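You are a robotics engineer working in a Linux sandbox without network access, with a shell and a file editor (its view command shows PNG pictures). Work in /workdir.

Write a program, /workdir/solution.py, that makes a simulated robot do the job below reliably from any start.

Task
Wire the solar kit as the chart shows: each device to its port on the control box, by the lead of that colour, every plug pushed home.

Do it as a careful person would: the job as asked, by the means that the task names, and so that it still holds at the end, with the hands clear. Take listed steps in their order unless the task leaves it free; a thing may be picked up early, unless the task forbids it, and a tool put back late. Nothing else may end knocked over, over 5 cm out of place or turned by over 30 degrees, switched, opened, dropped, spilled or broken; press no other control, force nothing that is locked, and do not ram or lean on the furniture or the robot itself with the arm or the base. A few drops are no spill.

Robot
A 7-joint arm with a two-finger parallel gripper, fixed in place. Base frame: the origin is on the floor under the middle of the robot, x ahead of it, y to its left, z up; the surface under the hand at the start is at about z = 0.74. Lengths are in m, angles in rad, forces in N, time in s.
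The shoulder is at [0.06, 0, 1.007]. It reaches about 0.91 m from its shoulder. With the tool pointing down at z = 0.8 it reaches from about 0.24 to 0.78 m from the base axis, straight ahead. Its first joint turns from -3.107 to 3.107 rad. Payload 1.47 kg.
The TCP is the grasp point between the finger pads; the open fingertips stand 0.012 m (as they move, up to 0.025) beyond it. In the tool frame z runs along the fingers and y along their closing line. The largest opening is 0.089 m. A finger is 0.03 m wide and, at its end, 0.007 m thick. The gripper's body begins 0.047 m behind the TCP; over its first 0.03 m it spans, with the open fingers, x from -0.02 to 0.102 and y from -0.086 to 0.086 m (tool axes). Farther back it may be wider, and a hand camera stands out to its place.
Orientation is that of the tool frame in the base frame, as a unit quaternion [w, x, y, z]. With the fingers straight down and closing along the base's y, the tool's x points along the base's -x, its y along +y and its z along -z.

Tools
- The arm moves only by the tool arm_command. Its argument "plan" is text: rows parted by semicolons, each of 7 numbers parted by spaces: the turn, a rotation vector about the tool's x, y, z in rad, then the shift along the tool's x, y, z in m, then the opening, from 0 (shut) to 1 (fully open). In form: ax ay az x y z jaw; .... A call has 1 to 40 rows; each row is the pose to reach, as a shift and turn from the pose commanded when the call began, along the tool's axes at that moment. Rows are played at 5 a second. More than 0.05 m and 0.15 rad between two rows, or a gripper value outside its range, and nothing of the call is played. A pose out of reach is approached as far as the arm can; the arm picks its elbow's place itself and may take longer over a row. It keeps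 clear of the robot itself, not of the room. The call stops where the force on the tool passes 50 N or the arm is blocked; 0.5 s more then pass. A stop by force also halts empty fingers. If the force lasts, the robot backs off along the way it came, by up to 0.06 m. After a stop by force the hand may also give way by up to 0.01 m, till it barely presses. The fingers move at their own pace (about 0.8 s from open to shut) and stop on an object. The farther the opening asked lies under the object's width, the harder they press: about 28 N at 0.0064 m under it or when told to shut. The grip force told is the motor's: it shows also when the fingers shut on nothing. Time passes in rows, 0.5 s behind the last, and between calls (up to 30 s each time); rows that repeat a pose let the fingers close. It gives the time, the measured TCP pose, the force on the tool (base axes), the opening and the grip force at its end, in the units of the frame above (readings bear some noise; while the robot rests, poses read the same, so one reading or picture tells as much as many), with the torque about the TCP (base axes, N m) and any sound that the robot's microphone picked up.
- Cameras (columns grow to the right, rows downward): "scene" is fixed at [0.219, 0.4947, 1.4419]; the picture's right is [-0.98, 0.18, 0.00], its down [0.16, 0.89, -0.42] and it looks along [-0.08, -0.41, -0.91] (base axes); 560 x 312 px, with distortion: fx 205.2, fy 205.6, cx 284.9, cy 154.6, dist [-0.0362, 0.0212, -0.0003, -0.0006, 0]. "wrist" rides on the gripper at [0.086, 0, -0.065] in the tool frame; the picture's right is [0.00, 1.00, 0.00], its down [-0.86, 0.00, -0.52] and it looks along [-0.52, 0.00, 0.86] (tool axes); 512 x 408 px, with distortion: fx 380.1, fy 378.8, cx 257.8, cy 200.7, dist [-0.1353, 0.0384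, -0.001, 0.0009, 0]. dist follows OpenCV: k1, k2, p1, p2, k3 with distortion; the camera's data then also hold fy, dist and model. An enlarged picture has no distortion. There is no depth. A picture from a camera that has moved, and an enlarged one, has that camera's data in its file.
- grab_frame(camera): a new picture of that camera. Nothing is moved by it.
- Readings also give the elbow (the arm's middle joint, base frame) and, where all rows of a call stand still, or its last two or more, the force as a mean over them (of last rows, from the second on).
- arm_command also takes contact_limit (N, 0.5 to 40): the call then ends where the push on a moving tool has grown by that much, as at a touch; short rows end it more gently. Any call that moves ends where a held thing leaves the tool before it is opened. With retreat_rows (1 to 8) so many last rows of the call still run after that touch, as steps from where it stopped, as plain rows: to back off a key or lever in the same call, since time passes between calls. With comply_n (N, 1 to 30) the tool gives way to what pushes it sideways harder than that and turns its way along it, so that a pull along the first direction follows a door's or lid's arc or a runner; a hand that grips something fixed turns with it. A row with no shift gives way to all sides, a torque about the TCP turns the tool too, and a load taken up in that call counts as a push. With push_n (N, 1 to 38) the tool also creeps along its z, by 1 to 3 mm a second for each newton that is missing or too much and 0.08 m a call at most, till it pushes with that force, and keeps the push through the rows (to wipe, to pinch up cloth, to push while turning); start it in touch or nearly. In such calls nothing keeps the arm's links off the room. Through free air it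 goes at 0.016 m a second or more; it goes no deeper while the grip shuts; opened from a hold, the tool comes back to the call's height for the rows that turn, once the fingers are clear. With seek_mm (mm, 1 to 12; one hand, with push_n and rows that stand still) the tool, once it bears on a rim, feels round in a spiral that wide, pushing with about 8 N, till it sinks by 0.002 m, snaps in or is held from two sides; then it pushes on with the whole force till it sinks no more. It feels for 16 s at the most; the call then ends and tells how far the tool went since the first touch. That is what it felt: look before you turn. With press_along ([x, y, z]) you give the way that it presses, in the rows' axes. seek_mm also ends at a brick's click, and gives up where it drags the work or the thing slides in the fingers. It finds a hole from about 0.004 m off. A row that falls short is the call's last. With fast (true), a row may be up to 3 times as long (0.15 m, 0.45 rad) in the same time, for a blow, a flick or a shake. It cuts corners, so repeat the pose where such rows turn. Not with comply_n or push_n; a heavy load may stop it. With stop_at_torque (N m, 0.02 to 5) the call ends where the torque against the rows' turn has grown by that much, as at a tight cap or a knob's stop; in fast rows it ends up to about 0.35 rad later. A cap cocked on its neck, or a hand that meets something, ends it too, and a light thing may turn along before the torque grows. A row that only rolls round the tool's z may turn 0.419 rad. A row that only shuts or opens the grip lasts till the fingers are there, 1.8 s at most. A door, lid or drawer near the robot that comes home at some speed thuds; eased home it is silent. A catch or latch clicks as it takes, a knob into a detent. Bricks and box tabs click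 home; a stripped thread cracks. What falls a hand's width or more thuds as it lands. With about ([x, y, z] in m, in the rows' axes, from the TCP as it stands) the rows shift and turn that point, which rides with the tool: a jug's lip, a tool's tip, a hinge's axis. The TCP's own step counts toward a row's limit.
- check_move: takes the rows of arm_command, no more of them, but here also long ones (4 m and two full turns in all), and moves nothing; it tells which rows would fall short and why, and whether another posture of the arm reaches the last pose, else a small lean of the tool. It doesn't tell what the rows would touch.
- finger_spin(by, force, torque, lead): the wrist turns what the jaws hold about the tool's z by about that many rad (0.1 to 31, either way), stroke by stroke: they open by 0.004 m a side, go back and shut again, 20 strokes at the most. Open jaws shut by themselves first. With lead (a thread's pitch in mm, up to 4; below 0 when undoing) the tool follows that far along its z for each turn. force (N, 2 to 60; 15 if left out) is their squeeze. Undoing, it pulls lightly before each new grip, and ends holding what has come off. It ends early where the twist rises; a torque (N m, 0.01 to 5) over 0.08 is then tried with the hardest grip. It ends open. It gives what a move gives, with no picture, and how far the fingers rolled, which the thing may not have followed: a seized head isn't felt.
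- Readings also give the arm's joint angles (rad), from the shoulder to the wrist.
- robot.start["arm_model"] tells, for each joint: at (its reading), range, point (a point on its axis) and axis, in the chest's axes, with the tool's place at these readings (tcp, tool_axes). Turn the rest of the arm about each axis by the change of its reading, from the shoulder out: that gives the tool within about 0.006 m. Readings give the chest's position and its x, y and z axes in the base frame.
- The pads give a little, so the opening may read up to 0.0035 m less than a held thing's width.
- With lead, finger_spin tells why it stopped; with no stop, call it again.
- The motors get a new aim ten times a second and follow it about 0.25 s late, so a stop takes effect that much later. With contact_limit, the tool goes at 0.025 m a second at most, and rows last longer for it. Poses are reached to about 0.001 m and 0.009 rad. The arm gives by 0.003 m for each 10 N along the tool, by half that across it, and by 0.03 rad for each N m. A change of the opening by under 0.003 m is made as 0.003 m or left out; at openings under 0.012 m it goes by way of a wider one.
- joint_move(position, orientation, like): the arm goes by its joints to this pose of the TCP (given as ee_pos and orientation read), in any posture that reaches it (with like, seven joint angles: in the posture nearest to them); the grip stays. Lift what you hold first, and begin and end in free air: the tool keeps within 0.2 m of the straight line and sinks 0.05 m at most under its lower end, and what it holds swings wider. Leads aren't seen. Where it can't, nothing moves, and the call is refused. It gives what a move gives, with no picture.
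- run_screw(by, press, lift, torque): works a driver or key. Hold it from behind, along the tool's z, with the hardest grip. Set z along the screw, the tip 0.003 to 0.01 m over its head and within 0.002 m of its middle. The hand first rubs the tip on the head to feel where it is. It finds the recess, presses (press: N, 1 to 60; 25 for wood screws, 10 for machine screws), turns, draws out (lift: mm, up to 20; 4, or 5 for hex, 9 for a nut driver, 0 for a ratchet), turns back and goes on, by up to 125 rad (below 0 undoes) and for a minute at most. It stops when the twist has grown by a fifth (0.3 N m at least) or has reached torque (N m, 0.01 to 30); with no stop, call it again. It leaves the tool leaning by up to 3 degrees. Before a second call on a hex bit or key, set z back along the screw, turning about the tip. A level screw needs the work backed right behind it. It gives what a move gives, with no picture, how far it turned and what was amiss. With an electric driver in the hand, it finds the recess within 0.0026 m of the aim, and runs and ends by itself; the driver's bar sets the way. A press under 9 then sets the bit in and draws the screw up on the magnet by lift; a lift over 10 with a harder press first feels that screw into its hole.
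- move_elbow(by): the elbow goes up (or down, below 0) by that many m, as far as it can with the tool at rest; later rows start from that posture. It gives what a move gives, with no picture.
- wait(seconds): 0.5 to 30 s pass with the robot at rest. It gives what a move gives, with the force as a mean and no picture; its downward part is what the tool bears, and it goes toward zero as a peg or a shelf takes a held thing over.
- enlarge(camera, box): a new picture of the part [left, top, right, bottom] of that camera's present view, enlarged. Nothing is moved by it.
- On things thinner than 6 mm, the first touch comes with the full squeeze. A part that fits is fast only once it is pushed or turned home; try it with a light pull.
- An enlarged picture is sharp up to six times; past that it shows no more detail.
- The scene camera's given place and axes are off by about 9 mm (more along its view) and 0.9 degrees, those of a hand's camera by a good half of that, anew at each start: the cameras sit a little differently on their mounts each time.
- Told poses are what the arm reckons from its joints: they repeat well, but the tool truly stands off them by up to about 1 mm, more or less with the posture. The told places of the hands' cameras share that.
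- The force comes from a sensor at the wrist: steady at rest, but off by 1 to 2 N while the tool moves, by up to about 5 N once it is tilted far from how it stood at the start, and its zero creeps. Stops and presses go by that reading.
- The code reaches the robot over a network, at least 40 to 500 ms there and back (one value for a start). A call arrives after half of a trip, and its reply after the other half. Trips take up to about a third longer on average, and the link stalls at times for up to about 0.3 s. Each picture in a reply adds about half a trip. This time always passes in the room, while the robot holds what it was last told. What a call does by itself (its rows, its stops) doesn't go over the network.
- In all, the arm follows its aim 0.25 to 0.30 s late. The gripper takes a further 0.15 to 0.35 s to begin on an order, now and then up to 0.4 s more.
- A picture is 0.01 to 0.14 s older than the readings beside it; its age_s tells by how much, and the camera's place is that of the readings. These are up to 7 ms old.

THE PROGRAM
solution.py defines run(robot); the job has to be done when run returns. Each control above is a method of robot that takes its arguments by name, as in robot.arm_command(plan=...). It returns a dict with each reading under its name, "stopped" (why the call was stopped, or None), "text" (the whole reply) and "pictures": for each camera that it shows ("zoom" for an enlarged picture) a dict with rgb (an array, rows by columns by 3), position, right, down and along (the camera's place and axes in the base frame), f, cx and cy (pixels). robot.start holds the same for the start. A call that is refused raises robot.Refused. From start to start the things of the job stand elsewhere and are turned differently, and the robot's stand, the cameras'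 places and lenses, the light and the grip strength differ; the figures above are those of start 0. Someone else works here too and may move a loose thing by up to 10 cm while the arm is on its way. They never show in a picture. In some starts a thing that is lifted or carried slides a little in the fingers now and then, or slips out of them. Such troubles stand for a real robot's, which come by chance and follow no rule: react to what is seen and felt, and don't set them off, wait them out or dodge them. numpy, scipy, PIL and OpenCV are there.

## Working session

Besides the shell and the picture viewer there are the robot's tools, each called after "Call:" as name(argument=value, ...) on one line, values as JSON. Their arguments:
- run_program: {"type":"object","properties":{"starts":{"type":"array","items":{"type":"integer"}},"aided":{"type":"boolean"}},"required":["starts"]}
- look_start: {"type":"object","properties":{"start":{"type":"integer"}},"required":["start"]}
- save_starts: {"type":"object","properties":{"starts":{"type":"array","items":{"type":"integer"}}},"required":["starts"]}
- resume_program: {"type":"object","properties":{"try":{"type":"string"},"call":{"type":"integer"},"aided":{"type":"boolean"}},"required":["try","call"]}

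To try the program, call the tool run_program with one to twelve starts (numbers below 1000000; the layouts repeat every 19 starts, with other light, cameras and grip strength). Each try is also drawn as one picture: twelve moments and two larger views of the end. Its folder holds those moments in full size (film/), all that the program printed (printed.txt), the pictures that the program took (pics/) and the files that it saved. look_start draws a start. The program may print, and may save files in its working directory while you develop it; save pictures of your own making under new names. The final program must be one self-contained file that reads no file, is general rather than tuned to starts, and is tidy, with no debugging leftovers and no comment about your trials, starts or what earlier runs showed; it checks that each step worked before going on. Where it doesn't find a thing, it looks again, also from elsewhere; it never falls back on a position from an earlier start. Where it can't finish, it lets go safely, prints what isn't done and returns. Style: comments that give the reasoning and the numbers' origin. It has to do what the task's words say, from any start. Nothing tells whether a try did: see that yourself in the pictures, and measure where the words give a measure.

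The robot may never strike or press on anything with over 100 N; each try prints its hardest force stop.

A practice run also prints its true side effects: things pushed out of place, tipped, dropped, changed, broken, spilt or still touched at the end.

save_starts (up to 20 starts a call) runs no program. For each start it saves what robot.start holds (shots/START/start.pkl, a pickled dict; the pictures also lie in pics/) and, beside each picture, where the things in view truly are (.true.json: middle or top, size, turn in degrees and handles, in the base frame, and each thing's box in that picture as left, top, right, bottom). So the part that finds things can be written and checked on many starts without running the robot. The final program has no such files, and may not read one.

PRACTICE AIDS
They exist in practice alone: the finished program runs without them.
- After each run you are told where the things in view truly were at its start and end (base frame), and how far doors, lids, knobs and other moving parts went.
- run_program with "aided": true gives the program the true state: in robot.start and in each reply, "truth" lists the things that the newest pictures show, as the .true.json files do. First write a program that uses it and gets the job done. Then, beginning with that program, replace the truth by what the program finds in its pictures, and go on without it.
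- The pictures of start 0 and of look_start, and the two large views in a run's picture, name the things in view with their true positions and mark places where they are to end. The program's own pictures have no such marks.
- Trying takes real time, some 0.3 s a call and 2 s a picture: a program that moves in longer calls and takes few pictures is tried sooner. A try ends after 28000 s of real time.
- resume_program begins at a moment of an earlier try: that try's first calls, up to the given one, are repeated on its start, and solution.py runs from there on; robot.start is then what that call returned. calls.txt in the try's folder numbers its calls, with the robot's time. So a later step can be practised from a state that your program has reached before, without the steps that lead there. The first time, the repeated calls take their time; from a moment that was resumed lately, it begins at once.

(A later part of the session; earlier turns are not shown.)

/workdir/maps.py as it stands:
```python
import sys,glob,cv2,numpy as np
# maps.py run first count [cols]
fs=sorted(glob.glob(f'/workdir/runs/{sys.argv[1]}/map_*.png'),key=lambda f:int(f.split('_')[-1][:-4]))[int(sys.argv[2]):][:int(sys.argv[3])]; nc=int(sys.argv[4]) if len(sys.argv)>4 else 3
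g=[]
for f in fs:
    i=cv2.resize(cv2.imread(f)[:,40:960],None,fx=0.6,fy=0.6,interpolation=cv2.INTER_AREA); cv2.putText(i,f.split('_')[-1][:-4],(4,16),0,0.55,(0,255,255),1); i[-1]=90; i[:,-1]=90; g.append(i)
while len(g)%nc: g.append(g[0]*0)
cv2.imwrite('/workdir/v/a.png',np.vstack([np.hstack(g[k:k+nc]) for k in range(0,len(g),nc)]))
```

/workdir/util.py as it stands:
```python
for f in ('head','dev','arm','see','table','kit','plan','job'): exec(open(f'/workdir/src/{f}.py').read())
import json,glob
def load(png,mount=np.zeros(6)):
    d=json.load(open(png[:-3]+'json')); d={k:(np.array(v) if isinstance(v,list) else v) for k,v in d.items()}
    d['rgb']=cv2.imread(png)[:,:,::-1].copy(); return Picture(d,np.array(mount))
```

```bash
cd /workdir && cat src/see.py; cat t16.py; cat sm.py; cat build.sh; ls runs 2>/dev/null | tail -12; ls
```

```text
class Picture:
    """A picture with its camera; mount is the camera's shift and turn from where it is told to be."""

    def __init__(self, data, mount=np.zeros(6)):
        self.data, self.rgb = data, data['rgb']
        self.height, self.width = self.rgb.shape[:2]
        told = Rotation.from_matrix(np.array([data['right'], data['down'], data['along']]).T).as_matrix()
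        self.c, self.R = data['position'] + told @ mount[:3], told @ turn(mount[3:])
        self.K = np.array([[data['f'], 0, data['cx']], [0, data.get('fy', data['f']), data['cy']], [0, 0, 1.0]])
        self.dist = np.array(data.get('dist', np.zeros(5)), float)

    def rays(self, pixels):
        flat = cv2.undistortPoints(np.array(pixels, float).reshape(-1, 1, 2), self.K, self.dist).reshape(-1, 2)
        return unit(np.c_[flat, np.ones(len(flat))] @ self.R.T)

    def on_level(self, pixels, z):
        rays = self.rays(pixels)
        return self.c + rays * ((z - self.c[2]) / rays[:, 2:])

    def pixels(self, points):
        local = (np.asarray(points) - self.c) @ self.R
        x, y = (np.clip(local[..., k] / np.maximum(local[..., 2], 1e-3), -2, 2) for k in (0, 1))
        k1, k2, p1, p2, k3 = self.dist
        r2 = x * x + y * y
        radial = 1 + r2 * (k1 + r2 * (k2 + r2 * k3))
        u = x * radial + 2 * p1 * x * y + p2 * (r2 + 2 * x * x)
        v = y * radial + 2 * p2 * x * y + p1 * (r2 + 2 * y * y)
        return np.stack([self.K[0, 0] * u + self.K[0, 2], self.K[1, 1] * v + self.K[1, 2]], -1)

    def sample(self, points, hidden=None):
        """The colours at a grid of points, and which of them show in the picture."""
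        uv = self.pixels(points).astype(np.float32)
        inside = (uv > 0).all(-1) & (uv < (self.width - 1, self.height - 1)).all(-1)
        if hidden is not None:
            inside &= cv2.remap(hidden, uv[..., 0], uv[..., 1], cv2.INTER_NEAREST) == 0
        return cv2.remap(self.rgb, uv[..., 0], uv[..., 1], cv2.INTER_CUBIC).astype(np.float32), inside


def blurred(image, across, down=0):
    return cv2.GaussianBlur(image, (0, 0), sigmaX=across, sigmaY=down)


def hull(pixels):
    return cv2.convexHull(np.asarray(pixels, np.float32))[:, 0]


def block(x, y, z):
    return np.array(list(itertools.product(x, y, z)), float)


def is_orange(rgb):
    hue, saturation, value = cv2.split(cv2.cvtColor(rgb.astype(np.float32), cv2.COLOR_RGB2HSV))
    return (hue > 17) & (hue < 31.5) & (saturation > 0.64) & (value > 45)


def find_box(picture):
    """(overlap, middle of the port face, heading into that face) of the best orange box outline."""
    orange = is_orange(blurred(picture.rgb, 0.7)).astype(np.uint8)
    count, labels, stats, _ = cv2.connectedComponentsWithStats(cv2.morphologyEx(orange, cv2.MORPH_OPEN, np.ones((2, 2))))
    corners = block((-BOX[0] / 2, BOX[0] / 2), (-BOX[1] / 2, BOX[1] / 2), (TABLE, TABLE + BOX[2]))
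    best = (0.0, None, None)
    for k in 1 + np.argsort(-stats[1:, cv2.CC_STAT_AREA])[:5]:
        seen = hull(np.argwhere(labels == k)[:, ::-1])
        middle = picture.on_level(seen.mean(0), TABLE + BOX[2] / 2)[0]
        if stats[k, cv2.CC_STAT_AREA] < 100 or not 0.3 < np.hypot(*middle[:2]) < 1.0:
            continue

        def miss(x):
            model = hull(picture.pixels(corners @ turn(UP * x[2]).T + (x[0], x[1], 0)))
            both = cv2.intersectConvexConvex(model, seen)[0]
            return 1 - both / (cv2.contourArea(model) + cv2.contourArea(seen) - both)

        facing = np.arctan2(middle[1], middle[0])
        for yaw in facing + np.array([-0.5, 0, 0.5]):
            x = np.array([*middle[:2], yaw])
            fit = minimize(miss, x, method='Nelder-Mead', options=dict(
                initial_simplex=[x, *(x + np.diag([0.02, 0.02, 0.2]))], xatol=5e-4, fatol=1e-3))
            if 1 - fit.fun > best[0] and abs(fit.x[2] - facing) < 1.1:
                best = (1 - fit.fun, np.array([*fit.x[:2], SOCKET_LEVEL]) - heading(fit.x[2]) * BOX[0] / 2, fit.x[2])
    return best


def ruler(half, step):
    return np.arange(-int(half / step), int(half / step) + 1) * step


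@dataclass
class Spot:
    """Something that looks like a socket in a picture."""
    score: float
    picture: Picture
    pixel: np.ndarray
    usb: bool
    ground: np.ndarray          # the colour of the face around it
    shade: float                # the face's brightness over that of the rim, which is the same grey on all sockets

    def place(self, level=SOCKET_LEVEL):
        return self.picture.on_level(self.pixel, level)[0]

    def kind(self):
        """What the face around the socket looks like."""
        redness = np.log((self.ground[0] + 1) / (self.ground[1] + 1))
        if self.usb:
            return 'brown' if redness > 0.3 and self.shade < 0.8 else None
        return 'teal' if redness < -0.22 else None if redness > 0.35 else 'dark' if self.shade < 0.47 else 'pale'


def socket_spots(picture, middle, yaw, usb, reach):
    """Places that look like a socket on the upright face through `middle`, within reach (sideways, up) of it.

    Each patch of the face is explained as an even ground, a hole and a rim; the score is the share of the
    patch's contrast that hole and rim account for. The best comes first.
    """
    pixel = np.linalg.norm(middle - picture.c) / picture.K[0, 0]
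    step = np.clip(pixel * 0.7, 0.0002, 0.0005)
    x, y = np.meshgrid(ruler(0.0105 if usb else 0.007, step), ruler(0.007, step))
    edge = np.maximum(np.abs(x) - 0.00655, np.abs(y) - 0.0028) if usb else np.hypot(x, y) - 0.00325
    # Seen from above, the face is foreshortened, so it is more blurred up and down than sideways.
    blur = pixel / step * np.array([1, 1 / np.hypot(*unit(middle - picture.c)[:2])])
    hole, outer = (blurred(np.clip((d - edge) / step + 0.5, 0, 1), *blur) for d in (0, 0.00065))
    window = edge < 0.0037
    basis, upper = np.linalg.qr(np.stack([np.ones_like(x), hole, outer - hole], -1)[window])
    a, b = np.meshgrid(ruler(reach[0] + x.max(), step), ruler(reach[1] + y.max(), step))
    grid = middle + a[..., None] * left_of(yaw) + b[..., None] * UP
    rgb, inside = picture.sample(grid)
    grey = blurred(rgb.mean(2), *0.8 * blur).astype(float)

    def swept(image, weights):
        kernel = np.zeros(x.shape)
        kernel[window] = weights
        return cv2.filter2D(image, -1, kernel)

    parts = np.stack([swept(grey, column) for column in basis.T], -1)
    contrast = swept(grey ** 2, 1) - parts[..., 0] ** 2
    ground, dark, rim = np.moveaxis(parts @ np.linalg.inv(upper).T, -1, 0)
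    score = (parts[..., 1:] ** 2).sum(-1) / (contrast + window.sum() * 0.5)
    peak = (score == cv2.dilate(score, np.ones(x.shape))) & (swept(inside.astype(float), 1) > window.sum() - 1)
    peak &= (np.abs(a) <= reach[0]) & (np.abs(b) <= reach[1]) & (dark < 0.5 * np.maximum(rim, 0)) & (rim > dark) & (score > 0.25)
    spots = []
    for i, j in np.argwhere(peak):
        near = score[i - 1:i + 2, j - 1:j + 2]
        dx, dy = ((s[0] - s[2]) / (2 * (s[0] - 2 * s[1] + s[2]) - 1e-12) for s in (near[1], near[:, 1]))
        place = grid[i, j] + (dx * left_of(yaw) + dy * UP) * step
        patch = cv2.getRectSubPix(rgb, x.shape[::-1], (int(j), int(i)))
        spots.append(Spot(score[i, j], picture, picture.pixels(place), usb, np.median(patch[edge > 0.0015], 0),
                          ground[i, j] / max(ground[i, j] + rim[i, j], 1)))
    return sorted(spots, key=lambda spot: -spot.score)


def tint(rgb):
    logs = np.log(np.maximum(rgb, 0) + 4)
    return logs[..., ::2] - logs[..., 1:2], logs.mean(-1)


def share(chroma, light, colour):
    """From 0 to 1: how much of each pixel is this lead. Chroma and light are given relative to the wood."""
    size = np.hypot(*TINTS[colour])
    a, b = np.float32(TINTS[colour] / size)
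    along, across = chroma[..., 0] * a + chroma[..., 1] * b, np.abs(chroma[..., 0] * b - chroma[..., 1] * a)
    part = np.clip((along / size - 0.2) / 0.5, 0, 1) * np.clip((0.17 + 0.3 * along - across) / 0.1, 0, 1)
    if colour == 'white':
        return part * np.clip((light - 0.05) / 0.3, 0, 1) * (along < 2 * size)
    return part * np.clip((light + 1.7) / 0.3, 0, 1)


def plug_shape(colour):
    """A plug's body and its strain relief as two convex point sets; x runs towards the pin."""
    def ring(x, radius):
        angles = np.linspace(0, 2 * np.pi, 20, endpoint=False)
        return np.c_[np.full(20, x), radius * np.cos(angles), radius * np.sin(angles)]

    y, z = plug_width(colour) / 2, plug_height(colour) / 2
    body = (block((-HALF_BODY, HALF_BODY), (-y, y), (-z, z)) if colour == USB_LEAD
            else np.vstack([ring(-HALF_BODY, y), ring(HALF_BODY, y)]))
    shell = [block((HALF_BODY, HALF_BODY + PIN), (-0.006, 0.006), (-0.0022, 0.0022))] * (colour == USB_LEAD)
    return [body, np.vstack([ring(-HALF_BODY, 0.004), ring(-HALF_BODY - 0.01, 0.003)]), *shell]


def fit_plug(picture, colour, wood, pose, spread, rear_only=False):
    """Fits a plug's outline to a close picture. pose(x) gives its middle and axes, spread how far x may stray from 0.

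    Returns x and the share of the outline's area that disagrees with the picture.
    """
    shape = plug_shape(colour)

    def depth(parts, x, pixels):
        middle, axes = pose(x)
        depths = []
        for part in parts:
            corners = hull(picture.pixels(middle + part @ axes.T)).astype(float)
            inward = unit(np.roll(corners, -1, 0) - corners)[:, ::-1] * (-1, 1)
            depths.append((pixels @ inward.T - (corners * inward).sum(1)).min(1))
        return np.max(depths, 0)

    x = np.zeros(len(spread))
    millimetre = 0.001 * picture.K[0, 0] / np.linalg.norm(pose(x)[0] - picture.c)
    chroma, light = tint(cv2.GaussianBlur(picture.rgb.astype(np.float32), (0, 0), 1.2))
    # Between the fingers or under the hand, a white plug is only about as bright as the open wood.
    seen = share(chroma - wood[:2], light - wood[2] + (0.9 if colour == 'white' else 0.5), colour)
    stride = max(1, int(millimetre / 3))
    grid = np.mgrid[:picture.width:stride, :picture.height:stride].reshape(2, -1).T
    cord = block((-HALF_BODY - 0.008, -0.05), (-0.005, 0.005), (-0.008, 0.004))
    left_out = (cord, block((0.008, 0.04), (-0.02, 0.02), (0, 0.007))) if rear_only else (cord,)
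    for band, blur in ((5, 0.8), (2, 0.2)):
        pixels = grid[(depth(shape, x, grid) > -band * millimetre) & (depth(left_out, x, grid) < 0)]
        if len(pixels) < 50:
            return x, 1.0
        wanted = cv2.GaussianBlur(seen, (0, 0), blur * millimetre)[pixels[:, 1], pixels[:, 0]]

        def drawn(x):
            return 0.5 + 0.5 * np.tanh(depth(shape, x, pixels) / (1.4 * blur * millimetre))

        x = least_squares(lambda x: np.r_[(drawn(x) - wanted) * 4 * stride / millimetre, x / spread], x,
                          x_scale=spread, ftol=1e-3, max_nfev=12).x
    return x, np.abs(drawn(x) - wanted).sum() / max(drawn(x).sum(), 1)
exec(open('util.py').read())
import pickle,sys,time
log=print
class Rb: pass
def restore(f):
    S=pickle.load(open(f,'rb')); r=Rb(); r.start=S['start']; job=Job.__new__(Job); job.arm=Arm(r); job.arm.q=S['q']
    e=Rb(); e.arm=job.arm; job.eye=e; k=job.kit=Kit(e); k.origin,k.yaw=S['origin'],S['yaw']; k.set_box(S['box'],S['box_yaw']); job.arm.gap=k.gap
    for s,(p,y,f) in zip(k.sockets,S['sockets']): s.place,s.yaw,s.filled=p,y,f
    M=job.table=TableMap(k.origin,k.yaw,k.is_open); job.tried=S['tried']
    for c,v in S['layers'].items(): a=cv2.imdecode(v,0)/np.float32(255); M.layers[c][:len(a)]=a
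    return job
if __name__=='__main__':
  for f in sys.argv[1:]:
    job=restore(f); plan=Planner(job.kit,job.table); print(f)
    for c in TINTS:
        ss=job.open_sockets(c)
        for p in job.table.plugs(c)[:len(ss)]:
            t=time.time(); print(c,np.round(job.kit.uv(p.middle),2),job.table.covers(p),'free',plan.lies_free(p),end=' ')
            w=plan.hoist_to(p,*ss); print('  NONE' if not w else '',end=''); print('%.1f'%(time.time()-t)) if not w else None
import sys,re
# one line per action
for r in sys.argv[1:]:
    print('==',r); out=[]; cur=None
    for l in open(f'/workdir/runs/{r}/log.txt'):
        if l.startswith('>>'):
            m=re.match(r'>> (.*?) (yellow|red|blue|green|white) \[\s*(\S+)\s+(\S+)\s*\] (.*?) ?t \S+ call (\d+)',l)
            out.append('%s %s %s(%.0f,%.0f)%s:'%(m[6],m[1].replace('move by ','').replace('plug in','IN'),m[2][0],float(m[3])*100,float(m[4])*100,m[5].replace(' port','').replace(' lamp','').replace('solar ','').replace('desk ','')))
        elif not out and 'REFUSED' not in l and not l.startswith(('END','DOUBT')): continue
        elif 'insert' in l: out[-1]+=' '+l.split()[1]+(' F%.0f'%F)
        elif re.match(r'\s+\[.*\] \[',l):
            f=-float(l.split('[')[2].split()[0]); F=f if abs(f)<1 else max(F,f) if 'F' in dir() else f
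        elif 'REFUSED' in l: out=out or ['']; out[-1]+=' REF'
        elif l.startswith(('DOUBT','BOX','NOTE')): out=out or ['']; out[-1]+=' '+l.strip()
        elif 'opening' in l:
            o=float(l.split()[1])
            if not(0.0115<o<0.0145 or 0.016<o<0.0185 or 0.003<o<0.005): out[-1]+=' op%.1f'%(o*1e3)
        elif 'lowered' in l:
            h=float(l.split()[1])
            if h>0.0025 and not('body' in out[-1] and h<0.006): out[-1]+=' low%.1f'%(h*1e3)
        elif 'mismatch' in l and float(l.split('mismatch')[1].split()[0])>0.45: out[-1]+=' mis'
        elif 'stop:' in l and not re.search(r'row \d+: the force on the tool changed.*\[\s*\S+\s+\S+\s+0\.00[0-5]',l): out[-1]+=' STOP('+('force' if 'force' in l else l.split('stop:')[1][:45].strip())+')'
        elif 'HEARD' in l and 'snap' not in l: out[-1]+=' '+l.split(':')[1].strip()
        elif l.startswith('check'):
            v=l.split()[-1]
            if v=='None' or abs(float(v))>0.0015: out[-1]+=' | '+l.strip()[:30]
        elif l.startswith(('END','TIMES')): out.append(l.strip())
    print('\n'.join(out) if len(sys.argv)<3 else '; '.join(o for o in out if not o.startswith('TIMES')))
cd /workdir; cat src/head.py src/dev.py src/arm.py src/see.py src/table.py src/kit.py "$@" > solution.py; python3 -c "import ast;ast.parse(open('solution.py').read())"
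021_start12
021_start4
021_start7
021_start9
022_start0
022_start1
022_start9
023_start1
023_start12
023_start4
023_start9
024_start9
base.py
build.sh
cam_part.py
cat_im.py
ex1.py
ex10.py
ex11.py
ex12.py
ex13.py
ex14.py
ex15.py
ex2.py
ex20.py
ex3.py
ex4.py
ex5.py
ex6.py
ex7.py
ex8.py
ex9.py
he0.npy
kin.py
kin_part.py
lg.sh
m0.py
maps.py
model0.py
pics
runs
sheet.py
shots
sm.py
solution.py
src
src_021
start0
t1.py
t10.py
t11.py
t12.py
t13.py
t14.py
t15.py
t16.py
t2.py
t3.py
t4.py
t5.py
t6.py
t7.py
t8.py
t9.py
util.py
v
```

```bash
cd /workdir && python3 sm.py 023_start1 023_start4 023_start9 023_start12; grep -n -B14 "insert stuck" runs/023_start9/log.txt | cut -c1-110 | head -40; cat ex20.py; tail -60 runs/024_start9/log.txt | cut -c1-140
```

```text
== 023_start1
32 IN w(-7,-17)radio: home F13; 78 body w(-14,-18):; 97 IN w(-11,-15)USB: stuck F15; 143 IN y(-13,-7)panel: STOP(stopped in row 3: the held thing left the to); 163 IN g(-9,10)fan: home F10; 200 body g(-13,8):; 223 IN g(-17,5)FAN: missed F11 home F18; 273 IN y(-17,-5)panel: home F9; 315 IN y(-18,1)SOLAR: home F12; 356 IN b(-22,9)tube: stuck F25; 401 IN b(-25,11)LAMP 2: home F10; 439 IN r(-26,-15)round: home F9; 483 IN r(-26,-0)LAMP 1: home F10 | check SOLAR port 0.00206818930 | check LAMP 2 port -0.002074056 | check FAN port -0.002321304187; END [] real 1395
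== 023_start4
 REF REF; 32 IN w(-7,-24)radio: home F16; 79 cord w(-16,-16): op2.8; 99 IN w(-13,-15)USB: home F12; 141 IN g(-9,1)fan: home F13; 182 IN g(-15,-5)FAN: missed F10 home F14; 234 IN y(-14,8)panel: home F22; 278 IN y(-11,-6)SOLAR: home F14; 320 body r(-18,-17): low8.0; 337 drag r(-14,-18):; 357 drag r(-9,-5): op2.8; 375 IN b(-21,3)tube: home F16; 416 IN b(-24,7)LAMP 2: home F13; 454 IN r(-16,1)LAMP 1: home F16; 498 body r(-22,23):; 517 IN r(-24,25)round: home F11; END [] real 1794
== 023_start9
 REF; 30 IN w(-7,-15)radio: home F12; 75 IN w(-18,-15)USB: stuck F15; 121 IN g(-10,0)fan: home F14; 167 IN g(-9,3)FAN: home F11; 208 IN y(-15,-4)panel: home F8; 248 IN y(-16,-2)SOLAR: home F11; 287 IN b(-20,7)tube: stuck F25; 331 body b(-10,16):; 352 IN b(-8,15)LAMP 2: missed F10 home F15; 406 IN r(-23,-11)round: home F12; 450 IN r(-22,-10)LAMP 1: home F9 | check LAMP 2 port -0.002442389 | check FAN port -0.002663245033; END [] real 1273
== 023_start12
 REF; 34 IN w(-8,-16)radio: home F15; 78 IN w(-20,-12)USB: home F11; 118 IN y(-9,-5)panel: home F19; 165 IN y(-14,-3)SOLAR: home F12; 205 rake g(-5,15): REF; 215 rake g(-5,15): REF; 225 IN b(-22,10)tube: stuck F28; 272 IN b(-11,13)LAMP 2: home F14; 312 IN r(-24,-12)LAMP 1: home F16; 355 IN r(-21,30)round: home F9; 396 drag g(-5,15):; 416 body g(-9,4): low6.2; 439 IN g(-24,-23)fan: home F23; 482 IN g(-18,-9)FAN: home F12 | check LAMP 2 port 0.0023672109 | check FAN port -0.002266039259; END [] real 1490
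65-       [3.4 0.5 0.2] [ 0.  -0.6 -0.1] [ 86. -11.  48.] [ 0.  4. -1.]
66-       [ 4.9 -0.   0.2] [-1.8 -0.5  0.3] [ 82. -30.  55.] [-1. -4.  1.]
67-       [5.9 0.3 0.1] [-3.9 -0.4  1.1] [18. 20. 13.] [-1. -4. -1.]
68-       [ 7.  -0.7  0.1] [-6.9 -0.1  2.4] [ 44. -22.  34.] [2. 4. 4.]
69-       [ 7.4 -0.5 -0.2] [-10.5  -0.    3.3] [ 27. -47.  31.] [ 2.  4. -0.]
70-       [ 7.5 -0.2 -0.5] [-12.8   0.3   4.5] [ 46. -37.  31.] [ 2.  6. -0.]
71-       [ 9.   0.  -0.9] [-14.4   0.    3.2] [-11.  21. -11.] [-1.  4. -5.]
72-       [ 9.  -0.1 -1.2] [-14.8  -0.5   0.2] [-5. 22. -4.] [-6.  5.  0.]
73-       [10.3 -1.  -1.4] [-14.4  -1.6  -2.1] [30. 14. 18.] [6. 1. 4.]
74-       [12.3 -0.8 -1.1] [-13.6  -3.5  -4.2] [54. 17.  5.] [ -4.   3. -10.]
75-       [14.  -1.6 -0.6] [-12.   -5.   -6.1] [37. 57. -9.] [-5.  4. -4.]
76-       [15.3 -1.6 -0.2] [-12.8  -7.3  -6.1] [ 31.  72. -21.] [-1.  2. -5.]
77-       [17.2 -1.9  0.2] [-12.8  -8.5  -6.5] [ 16.   2. -35.] [0. 2. 1.]
78-       [18.1 -1.2  0.4] [-13.2 -10.2  -6.2] [ 39.  30. -24.] [-1.  2. -3.]
79:    insert stuck end [ 2.8 -3.2  1. ] aim [0.     0.0002 0.0007] call 107
--
204-       [ 1.4 -0.4  0.2] [-0.2 -0.1 -0.5] [  2. -69.  13.] [-2. -3.  1.]
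205-       [ 2.5  0.3 -0. ] [-0.6  0.2 -0.4] [ -34. -125.   -6.] [-2. -3.  1.]
206-       [ 4.8 -0.2 -0.1] [-0.8 -0.4 -0.7] [  39. -159.   32.] [ 2.  3. -0.]
207-       [ 5.9 -0.1 -0.4] [-3.6 -0.2 -0.2] [   4. -115.   16.] [ 2.  7. -0.]
208-       [ 6.1  0.1 -0.5] [-5.  -0.1 -0.4] [ -18. -112.   -7.] [-2.  3. -3.]
209-       [ 7.  -0.2 -0.5] [-7.9  1.1  0.5] [-44. -99. -13.] [-2.  7. -1.]
210-       [ 7.4 -0.4 -0.8] [-11.7  -0.1  -0.4] [  62. -209.   43.] [ 2.  1. -2.]
211-       [ 8.3 -0.2 -0.7] [-12.   0.  -1.] [ -10. -144.   20.] [-3.  1.  3.]
212-       [ 8.4 -0.1 -0.6] [-14.2   0.2  -0.9] [ -35. -189.    4.] [ 2. -1. -0.]
213-       [ 9.1 -0.4 -0. ] [-17.6   0.3  -0.6] [ -47. -165.   -9.] [ 2.  5. -2.]
214-       [10.1 -0.2 -0.8] [-19.   -0.6  -0.9] [ -17. -155.  -12.] [ 3.  9. -4.]
215-       [11.8 -0.1 -0. ] [-20.1  -1.   -0.2] [ 22. -98.  20.] [-2. -1.  1.]
216-       [12.3  0.1  0.1] [-22.7  -0.8   0.3] [  18. -150.    4.] [-2. -1.  1.]
217-       [13.3  0.4 -0.3] [-25.4  -0.3   1.3] [  26. -160.   19.] [-2.  1.  1.]
218:    insert stuck end [-1.7  0.5  0.3] aim [0.     0.0003 0.0012] call 319
def run(robot):
    robot.start.update(MODEL0); robot=counted(robot); arm=Arm(robot); arm.jaw=0
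    p0=arm.p.copy(); R=tool(0.0,LEAN); inward=heading(0.0)
    def trial(y,z,most=12):
        start=p0+(0,y*1e-3,z*1e-3); arm.play([(start,R)]*2); arm.play([(start+inward*0.003,R)]*2)
        zero=np.array(arm.reply['ft_force']); out=[]
        for _ in range(14):
            f=np.array(arm.reply['ft_force'])-zero; gone=(arm.p-start)@inward
            if -f[0]>1.2: out.append('%.1f:%.0f'%(gone*1e3,-f[0]))
            if 'snap' in arm.reply['text']: out.append('SNAP'); break
            if -f[0]>most or gone>0.017: break
            arm.play([(start+inward*(gone+0.0018),R)]*2)
        print((y,z),*out,'| f',np.round(f[1:],1),'at',np.round((arm.p-p0)[1:]*1e3,1))
        for _ in range(12):
            gone=(arm.p-start)@inward
            if gone<0.002: break
            arm.play([(start+inward*(gone-0.003),R)]*2)
    for y,z in ((0,0),(1,0),(-1,0),(0,1),(0,-1),(1,1),(-1,1),(1,-1),(-1,-1),(0,0)): trial(y,z)tail: cannot open 'runs/024_start9/log.txt' for reading: No such file or directory
```

```bash
cd /workdir && grep -h -B1 -A1 REFUSED runs/023_*/log.txt runs/022_*/log.txt | cut -c1-200 | head -50; grep -h HEARD runs/023_start1/log.txt | sort | cut -c1-60 | uniq -c | head; sed -n 200,216p runs/023_start12/calls.txt | cut -c1-260
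```

```text
  fit [ 0.003  -0.0033 -0.0051 -0.0114 -0.0023  0.0077  0.4629  0.4403  0.7752  0.8882] rms 0.25
      REFUSED [0.3543 0.2775 1.1   ] [ 2.7016  0.6689 -2.4133  2.1219  0.7663  1.4717  1.7965] [ 1.431 -0.464 -0.295  2.168 -0.422  1.211 -2.173]
  ports ['0.94', '0.96', '0.97', '0.97', '0.93'] [-0.0002  0.0007  0.    ] 5
--
>> rake green [-0.0525  0.1463]  t 359.1 call 205 real 492
      REFUSED [0.2095 0.3983 1.1   ] [ 3.7208  0.7301 -2.5758  2.422   0.3576  0.7804  1.5969] [-1.253  0.585  1.909  1.684 -0.476  1.892 -2.834]
   red 2 [(-0.243, -0.116, 1.0, 1.42), (-0.28, -0.088, 1.0, 1.42)]
--
>> rake green [-0.0528  0.1459]  t 371.7 call 215 real 504
      REFUSED [0.2096 0.3982 1.1   ] [ 3.6705  0.7514 -2.5408  2.4183  0.4093  0.7947  1.5592] [-0.012  0.466  1.658  1.581 -0.276  1.761 -2.267]
   red 2 [(-0.28, -0.088, 1.0, 1.41), (-0.241, -0.114, 1.0, 1.41)]
--
  fit [-0.0021  0.0013  0.0147  0.0081  0.0012  0.0057  0.4667  0.4513  0.7751  0.8023] rms 0.17
      REFUSED [0.3492 0.2838 1.1   ] [ 2.7571  0.6839 -2.4265  2.1442  0.7564  1.4287  1.9115] [-0.906  0.831  2.267  2.051 -0.731  1.522 -2.464]
      REFUSED [0.3436 0.2906 1.1   ] [ 2.9223  0.8089 -2.5132  2.3214  0.843   1.2198  2.184 ] [-0.904  0.829  2.265  2.051 -0.73   1.52  -2.466]
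  ports ['0.95', '0.93', '0.93', '0.90', '0.92'] [0.0007 0.0008 0.    ] 5
--
  fit [ 0.     -0.0046 -0.0092 -0.0029 -0.0058  0.0045  0.5825 -0.0221  0.7751 -0.1654] rms 0.19
      REFUSED [0.4489 0.0308 1.1   ] [ 2.4467  0.6593 -2.4628  2.1882  0.185   1.2184 -2.4872] [ 2.918  0.798 -2.939  2.574  0.108  0.709 -3.074]
  ports ['0.94', '0.93', '0.90', '0.89', '0.87'] [ 0.0001 -0.0002  0.    ] 5
--
  fit [-0.0001 -0.0044 -0.0094 -0.0032 -0.0131  0.0066  0.582  -0.0237  0.7751 -0.1716] rms 0.26
      REFUSED [0.449  0.0298 1.1   ] [ 2.4525  0.6545 -2.4672  2.1876  0.1774  1.2181 -2.4773] [ 2.93   0.799 -2.95   2.578  0.087  0.707 -3.056]
  ports ['0.95', '0.95', '0.91', '0.90', '0.90'] [ 0.0008 -0.0002  0.    ] 5
      1       HEARD : snap 188
      1       HEARD : snap 259
      1       HEARD : snap 301
      1       HEARD : snap 342
      1       HEARD : snap 425
      1       HEARD : snap 467
      1       HEARD : snap 507
      1       HEARD : snap 64
200 354.2 s grab_frame
201 356.7 s joint_move
202 356.8 s grab_frame
203 359.1 s joint_move
204 359.1 s grab_frame
205 362.9 s arm_command
206 364.0 s arm_command
207 365.4 s joint_move
208 367.2 s arm_command
209 367.3 s grab_frame
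210 369.5 s joint_move
211 369.6 s grab_frame
212 371.7 s joint_move
213 371.8 s grab_frame
214 375.5 s arm_command
215 376.4 s arm_command
216 377.5 s joint_move
```

```bash
cd /workdir && sh build.sh src/plan.py src/job.py && cat util.py | head -20 && python3 t16.py runs/023_start4/state_320.pkl && grep -n -A12 "call 31[0-9]" runs/023_start4/log.txt | cut -c1-160 | tail -30 && python3 maps.py 023_start4 6 4 2
```

```text
for f in ('head','dev','arm','see','table','kit','plan','job'): exec(open(f'/workdir/src/{f}.py').read())
import json,glob
def load(png,mount=np.zeros(6)):
    d=json.load(open(png[:-3]+'json')); d={k:(np.array(v) if isinstance(v,list) else v) for k,v in d.items()}
    d['rgb']=cv2.imread(png)[:,:,::-1].copy(); return Picture(d,np.array(mount))
runs/023_start4/state_320.pkl
red [-0.22 -0.14] set() free True     landing [-0.15  0.32] swing 5.3 radius 0.42
red [-0.18 -0.17] set() free False     landing [-0.15  0.32] swing 5.3 radius 0.42
blue [-0.24  0.03] set() free False     landing [-0.09 -0.32] swing 1.9 radius 0.42
blue [-0.21  0.03] set() free False     landing [-0.09 -0.32] swing 1.4 radius 0.42
224:    fit [-0.0005 -0.    ] mismatch 0.06 call 311
225-   red 2 [(-0.221, -0.141, 1.0, 1.43), (-0.184, -0.17, 1.0, 1.16)]
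226-   blue 2 [(-0.239, 0.033, -1.9, 1.41), (-0.211, 0.03, -1.4, 1.39)]
227-    landing [-0.23 -0.27] swing 0.3 radius 0.42
228->> move by body red [-0.1838 -0.1698]  t 696.5 call 320 real 933
229-      stop: stopped in row 6: the force on the tool changed by as much as was aske [0.0008 0.0003 0.0037] [-0.1  0.   1.8]
230-    lowered 0.0080 [-0.1  0.   1.8]
231-    opening 0.0031
232-   red 2 [(-0.222, -0.144, 1.0, 1.43), (-0.142, -0.184, 0.8, 1.23)]
233-   blue 2 [(-0.24, 0.033, -2.0, 1.4), (-0.211, 0.03, -1.5, 1.39)]
234->> drag red [-0.1417 -0.1838]  t 746.6 call 337 real 1051
235-      stop: stopped in row 7: the force on the tool changed by as much as was aske [0.0002 0.0007 0.003 ] [-0.1 -0.2  1. ]
236-    lowered 0.0000 [-0.1 -0.2  1. ]
```

View /workdir/v/a.png

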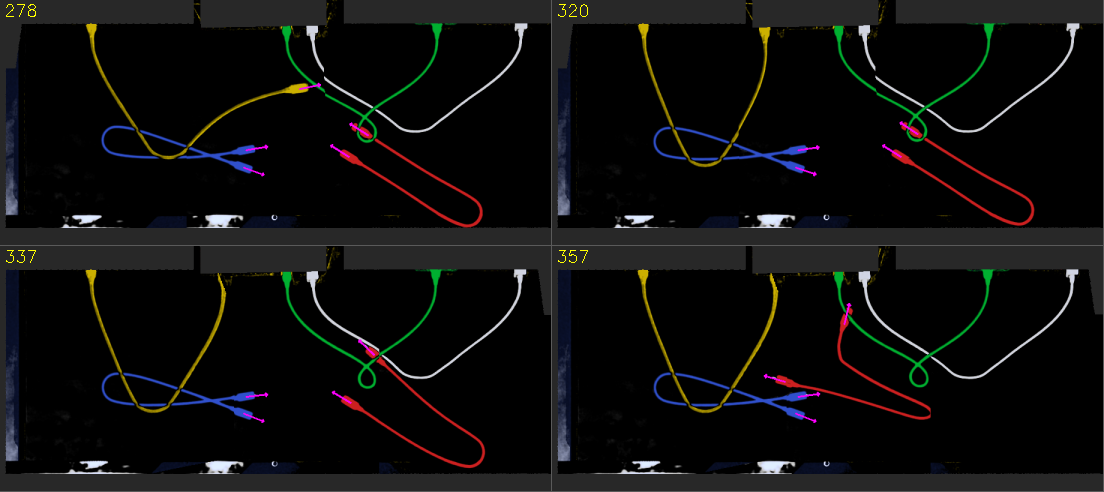

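```bash
cd /workdir && grep -h "PROBE brought" runs/02[23]_*/log.txt | sed 's/.*brought//' | awk '{printf "%s;", $0} END {print ""}' | sed 's/  */ /g; s/z [0-9.]*//g; s/yaw//g; s/tilt//g' | cut -c1-2200; grep -B9 "insert home" runs/023_start12/log.txt | cut -c1-50 | sed -n 11,20p
```

```text
 [-1.8 -1.2 -0.7]  0  90 [0.829, 0.84]; [-2.5 -0.4 -0.6]  0  90 [0.83, 0.841]; [ 1.4 -1.2 -0.4]  -1  90 [0.827, 0.842]; [ 0.8 -1.4 -0.1]  1  89 [0.825, 0.844]; [ 1.3 -0.6 0.6]  -1  90 [0.829, 0.843]; [ 0.6 -1.8 -0.3]  -3  90 [0.827, 0.843]; [ 0.3 -1. -0.1]  -1  90 [0.829, 0.843]; [ 0.8 -0.6 -0.7]  -1  90 [0.826, 0.842]; [ 1.2 -0.6 0.4]  -1  91 [0.827, 0.844]; [-0.4 -0.8 -0.3]  -1  90 [0.827, 0.843]; [ 1.9 0.1 -0.2]  0  90 [0.829, 0.841]; [1.9 0.4 0. ]  0  90 [0.829, 0.841]; [1.1 0.3 0.3]  0  91 [0.828, 0.841]; [1.4 0.7 0.3]  0  90 [0.827, 0.842]; [ 1.2 1.1 -0.5]  0  90 [0.827, 0.842]; [0.7 0.1 1.1]  -9  87 [0.826, 0.845]; [2.4 0.2 0.5]  -3  90 [0.827, 0.845]; [ 2. 0.3 -0.1]  -2  90 [0.828, 0.841]; [ 2.2 -0.3 -0. ]  0  90 [0.827, 0.843]; [0.8 1.2 0.5]  -2  91 [0.826, 0.845]; [ 0.1 -0.3 0.2]  0  90 [0.829, 0.84]; [-1.6 -0.3 0.1]  0  90 [0.829, 0.841]; [-0.3 0.5 -1.1]  -1  90 [0.826, 0.842]; [-0.3 -0.5 -0.2]  0  90 [0.826, 0.842]; [-0.2 0.9 0.1]  0  90 [0.829, 0.842]; [ 0.1 0.2 -0.3]  0  90 [0.827, 0.843]; [-1.2 0.5 -0.1]  -1  93 [0.827, 0.843]; [0.3 0.2 0.2]  1  90 [0.825, 0.844]; [-0.6 0.3 -0.1]  0  90 [0.827, 0.844]; [-0.4 -0.9 -0.1]  0  88 [0.827, 0.844]; [1.2 0.4 0.7]  0  90 [0.829, 0.84]; [ 1.5 0.5 -0.1]  0  90 [0.829, 0.84]; [ 2.8 -0.1 -0.9]  0  90 [0.827, 0.841]; [ 0.9 -0.3 -1. ]  0  90 [0.827, 0.842]; [2.5 0.5 0.5]  -2  90 [0.829, 0.843]; [ 2.1 0.5 -0.4]  -2  90 [0.825, 0.843]; [1.3 0.3 0.7]  0  91 [0.829, 0.842]; [ 1. 0.1 -0.6]  1  87 [0.826, 0.844]; [ 1.4 -0.5 0.2]  -1  90 [0.829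, 0.843]; [ 2.9 -0. -0.4]  0  90 [0.826, 0.842];
--
       [6.2 0.2 0.2] [-2.4 -0.   1. ] [-46.   3. -
       [7.4 0.2 0. ] [-4.8 -0.2  1.8] [ 9.  5. 25.
       [ 8.5 -0.4 -0.3] [-7.1  1.1  2.4] [-21. -43
       [ 8.8 -0.4 -0.4] [-8.6  0.3  1.8] [-26. -49
       [ 9.7 -0.4 -1.3] [-10.5   0.5   2.2] [-22. 
       [10.  -0.8 -1.1] [-11.1  -0.5  -0.1] [23. 2
       [11.8 -0.2 -0.9] [-9.1 -1.7 -3. ] [ 9. 62. 
      HEARD : snap 104
       [13.2  0.1 -0.8] [-9.8 -1.9 -3.7] [-3. 76. 
```

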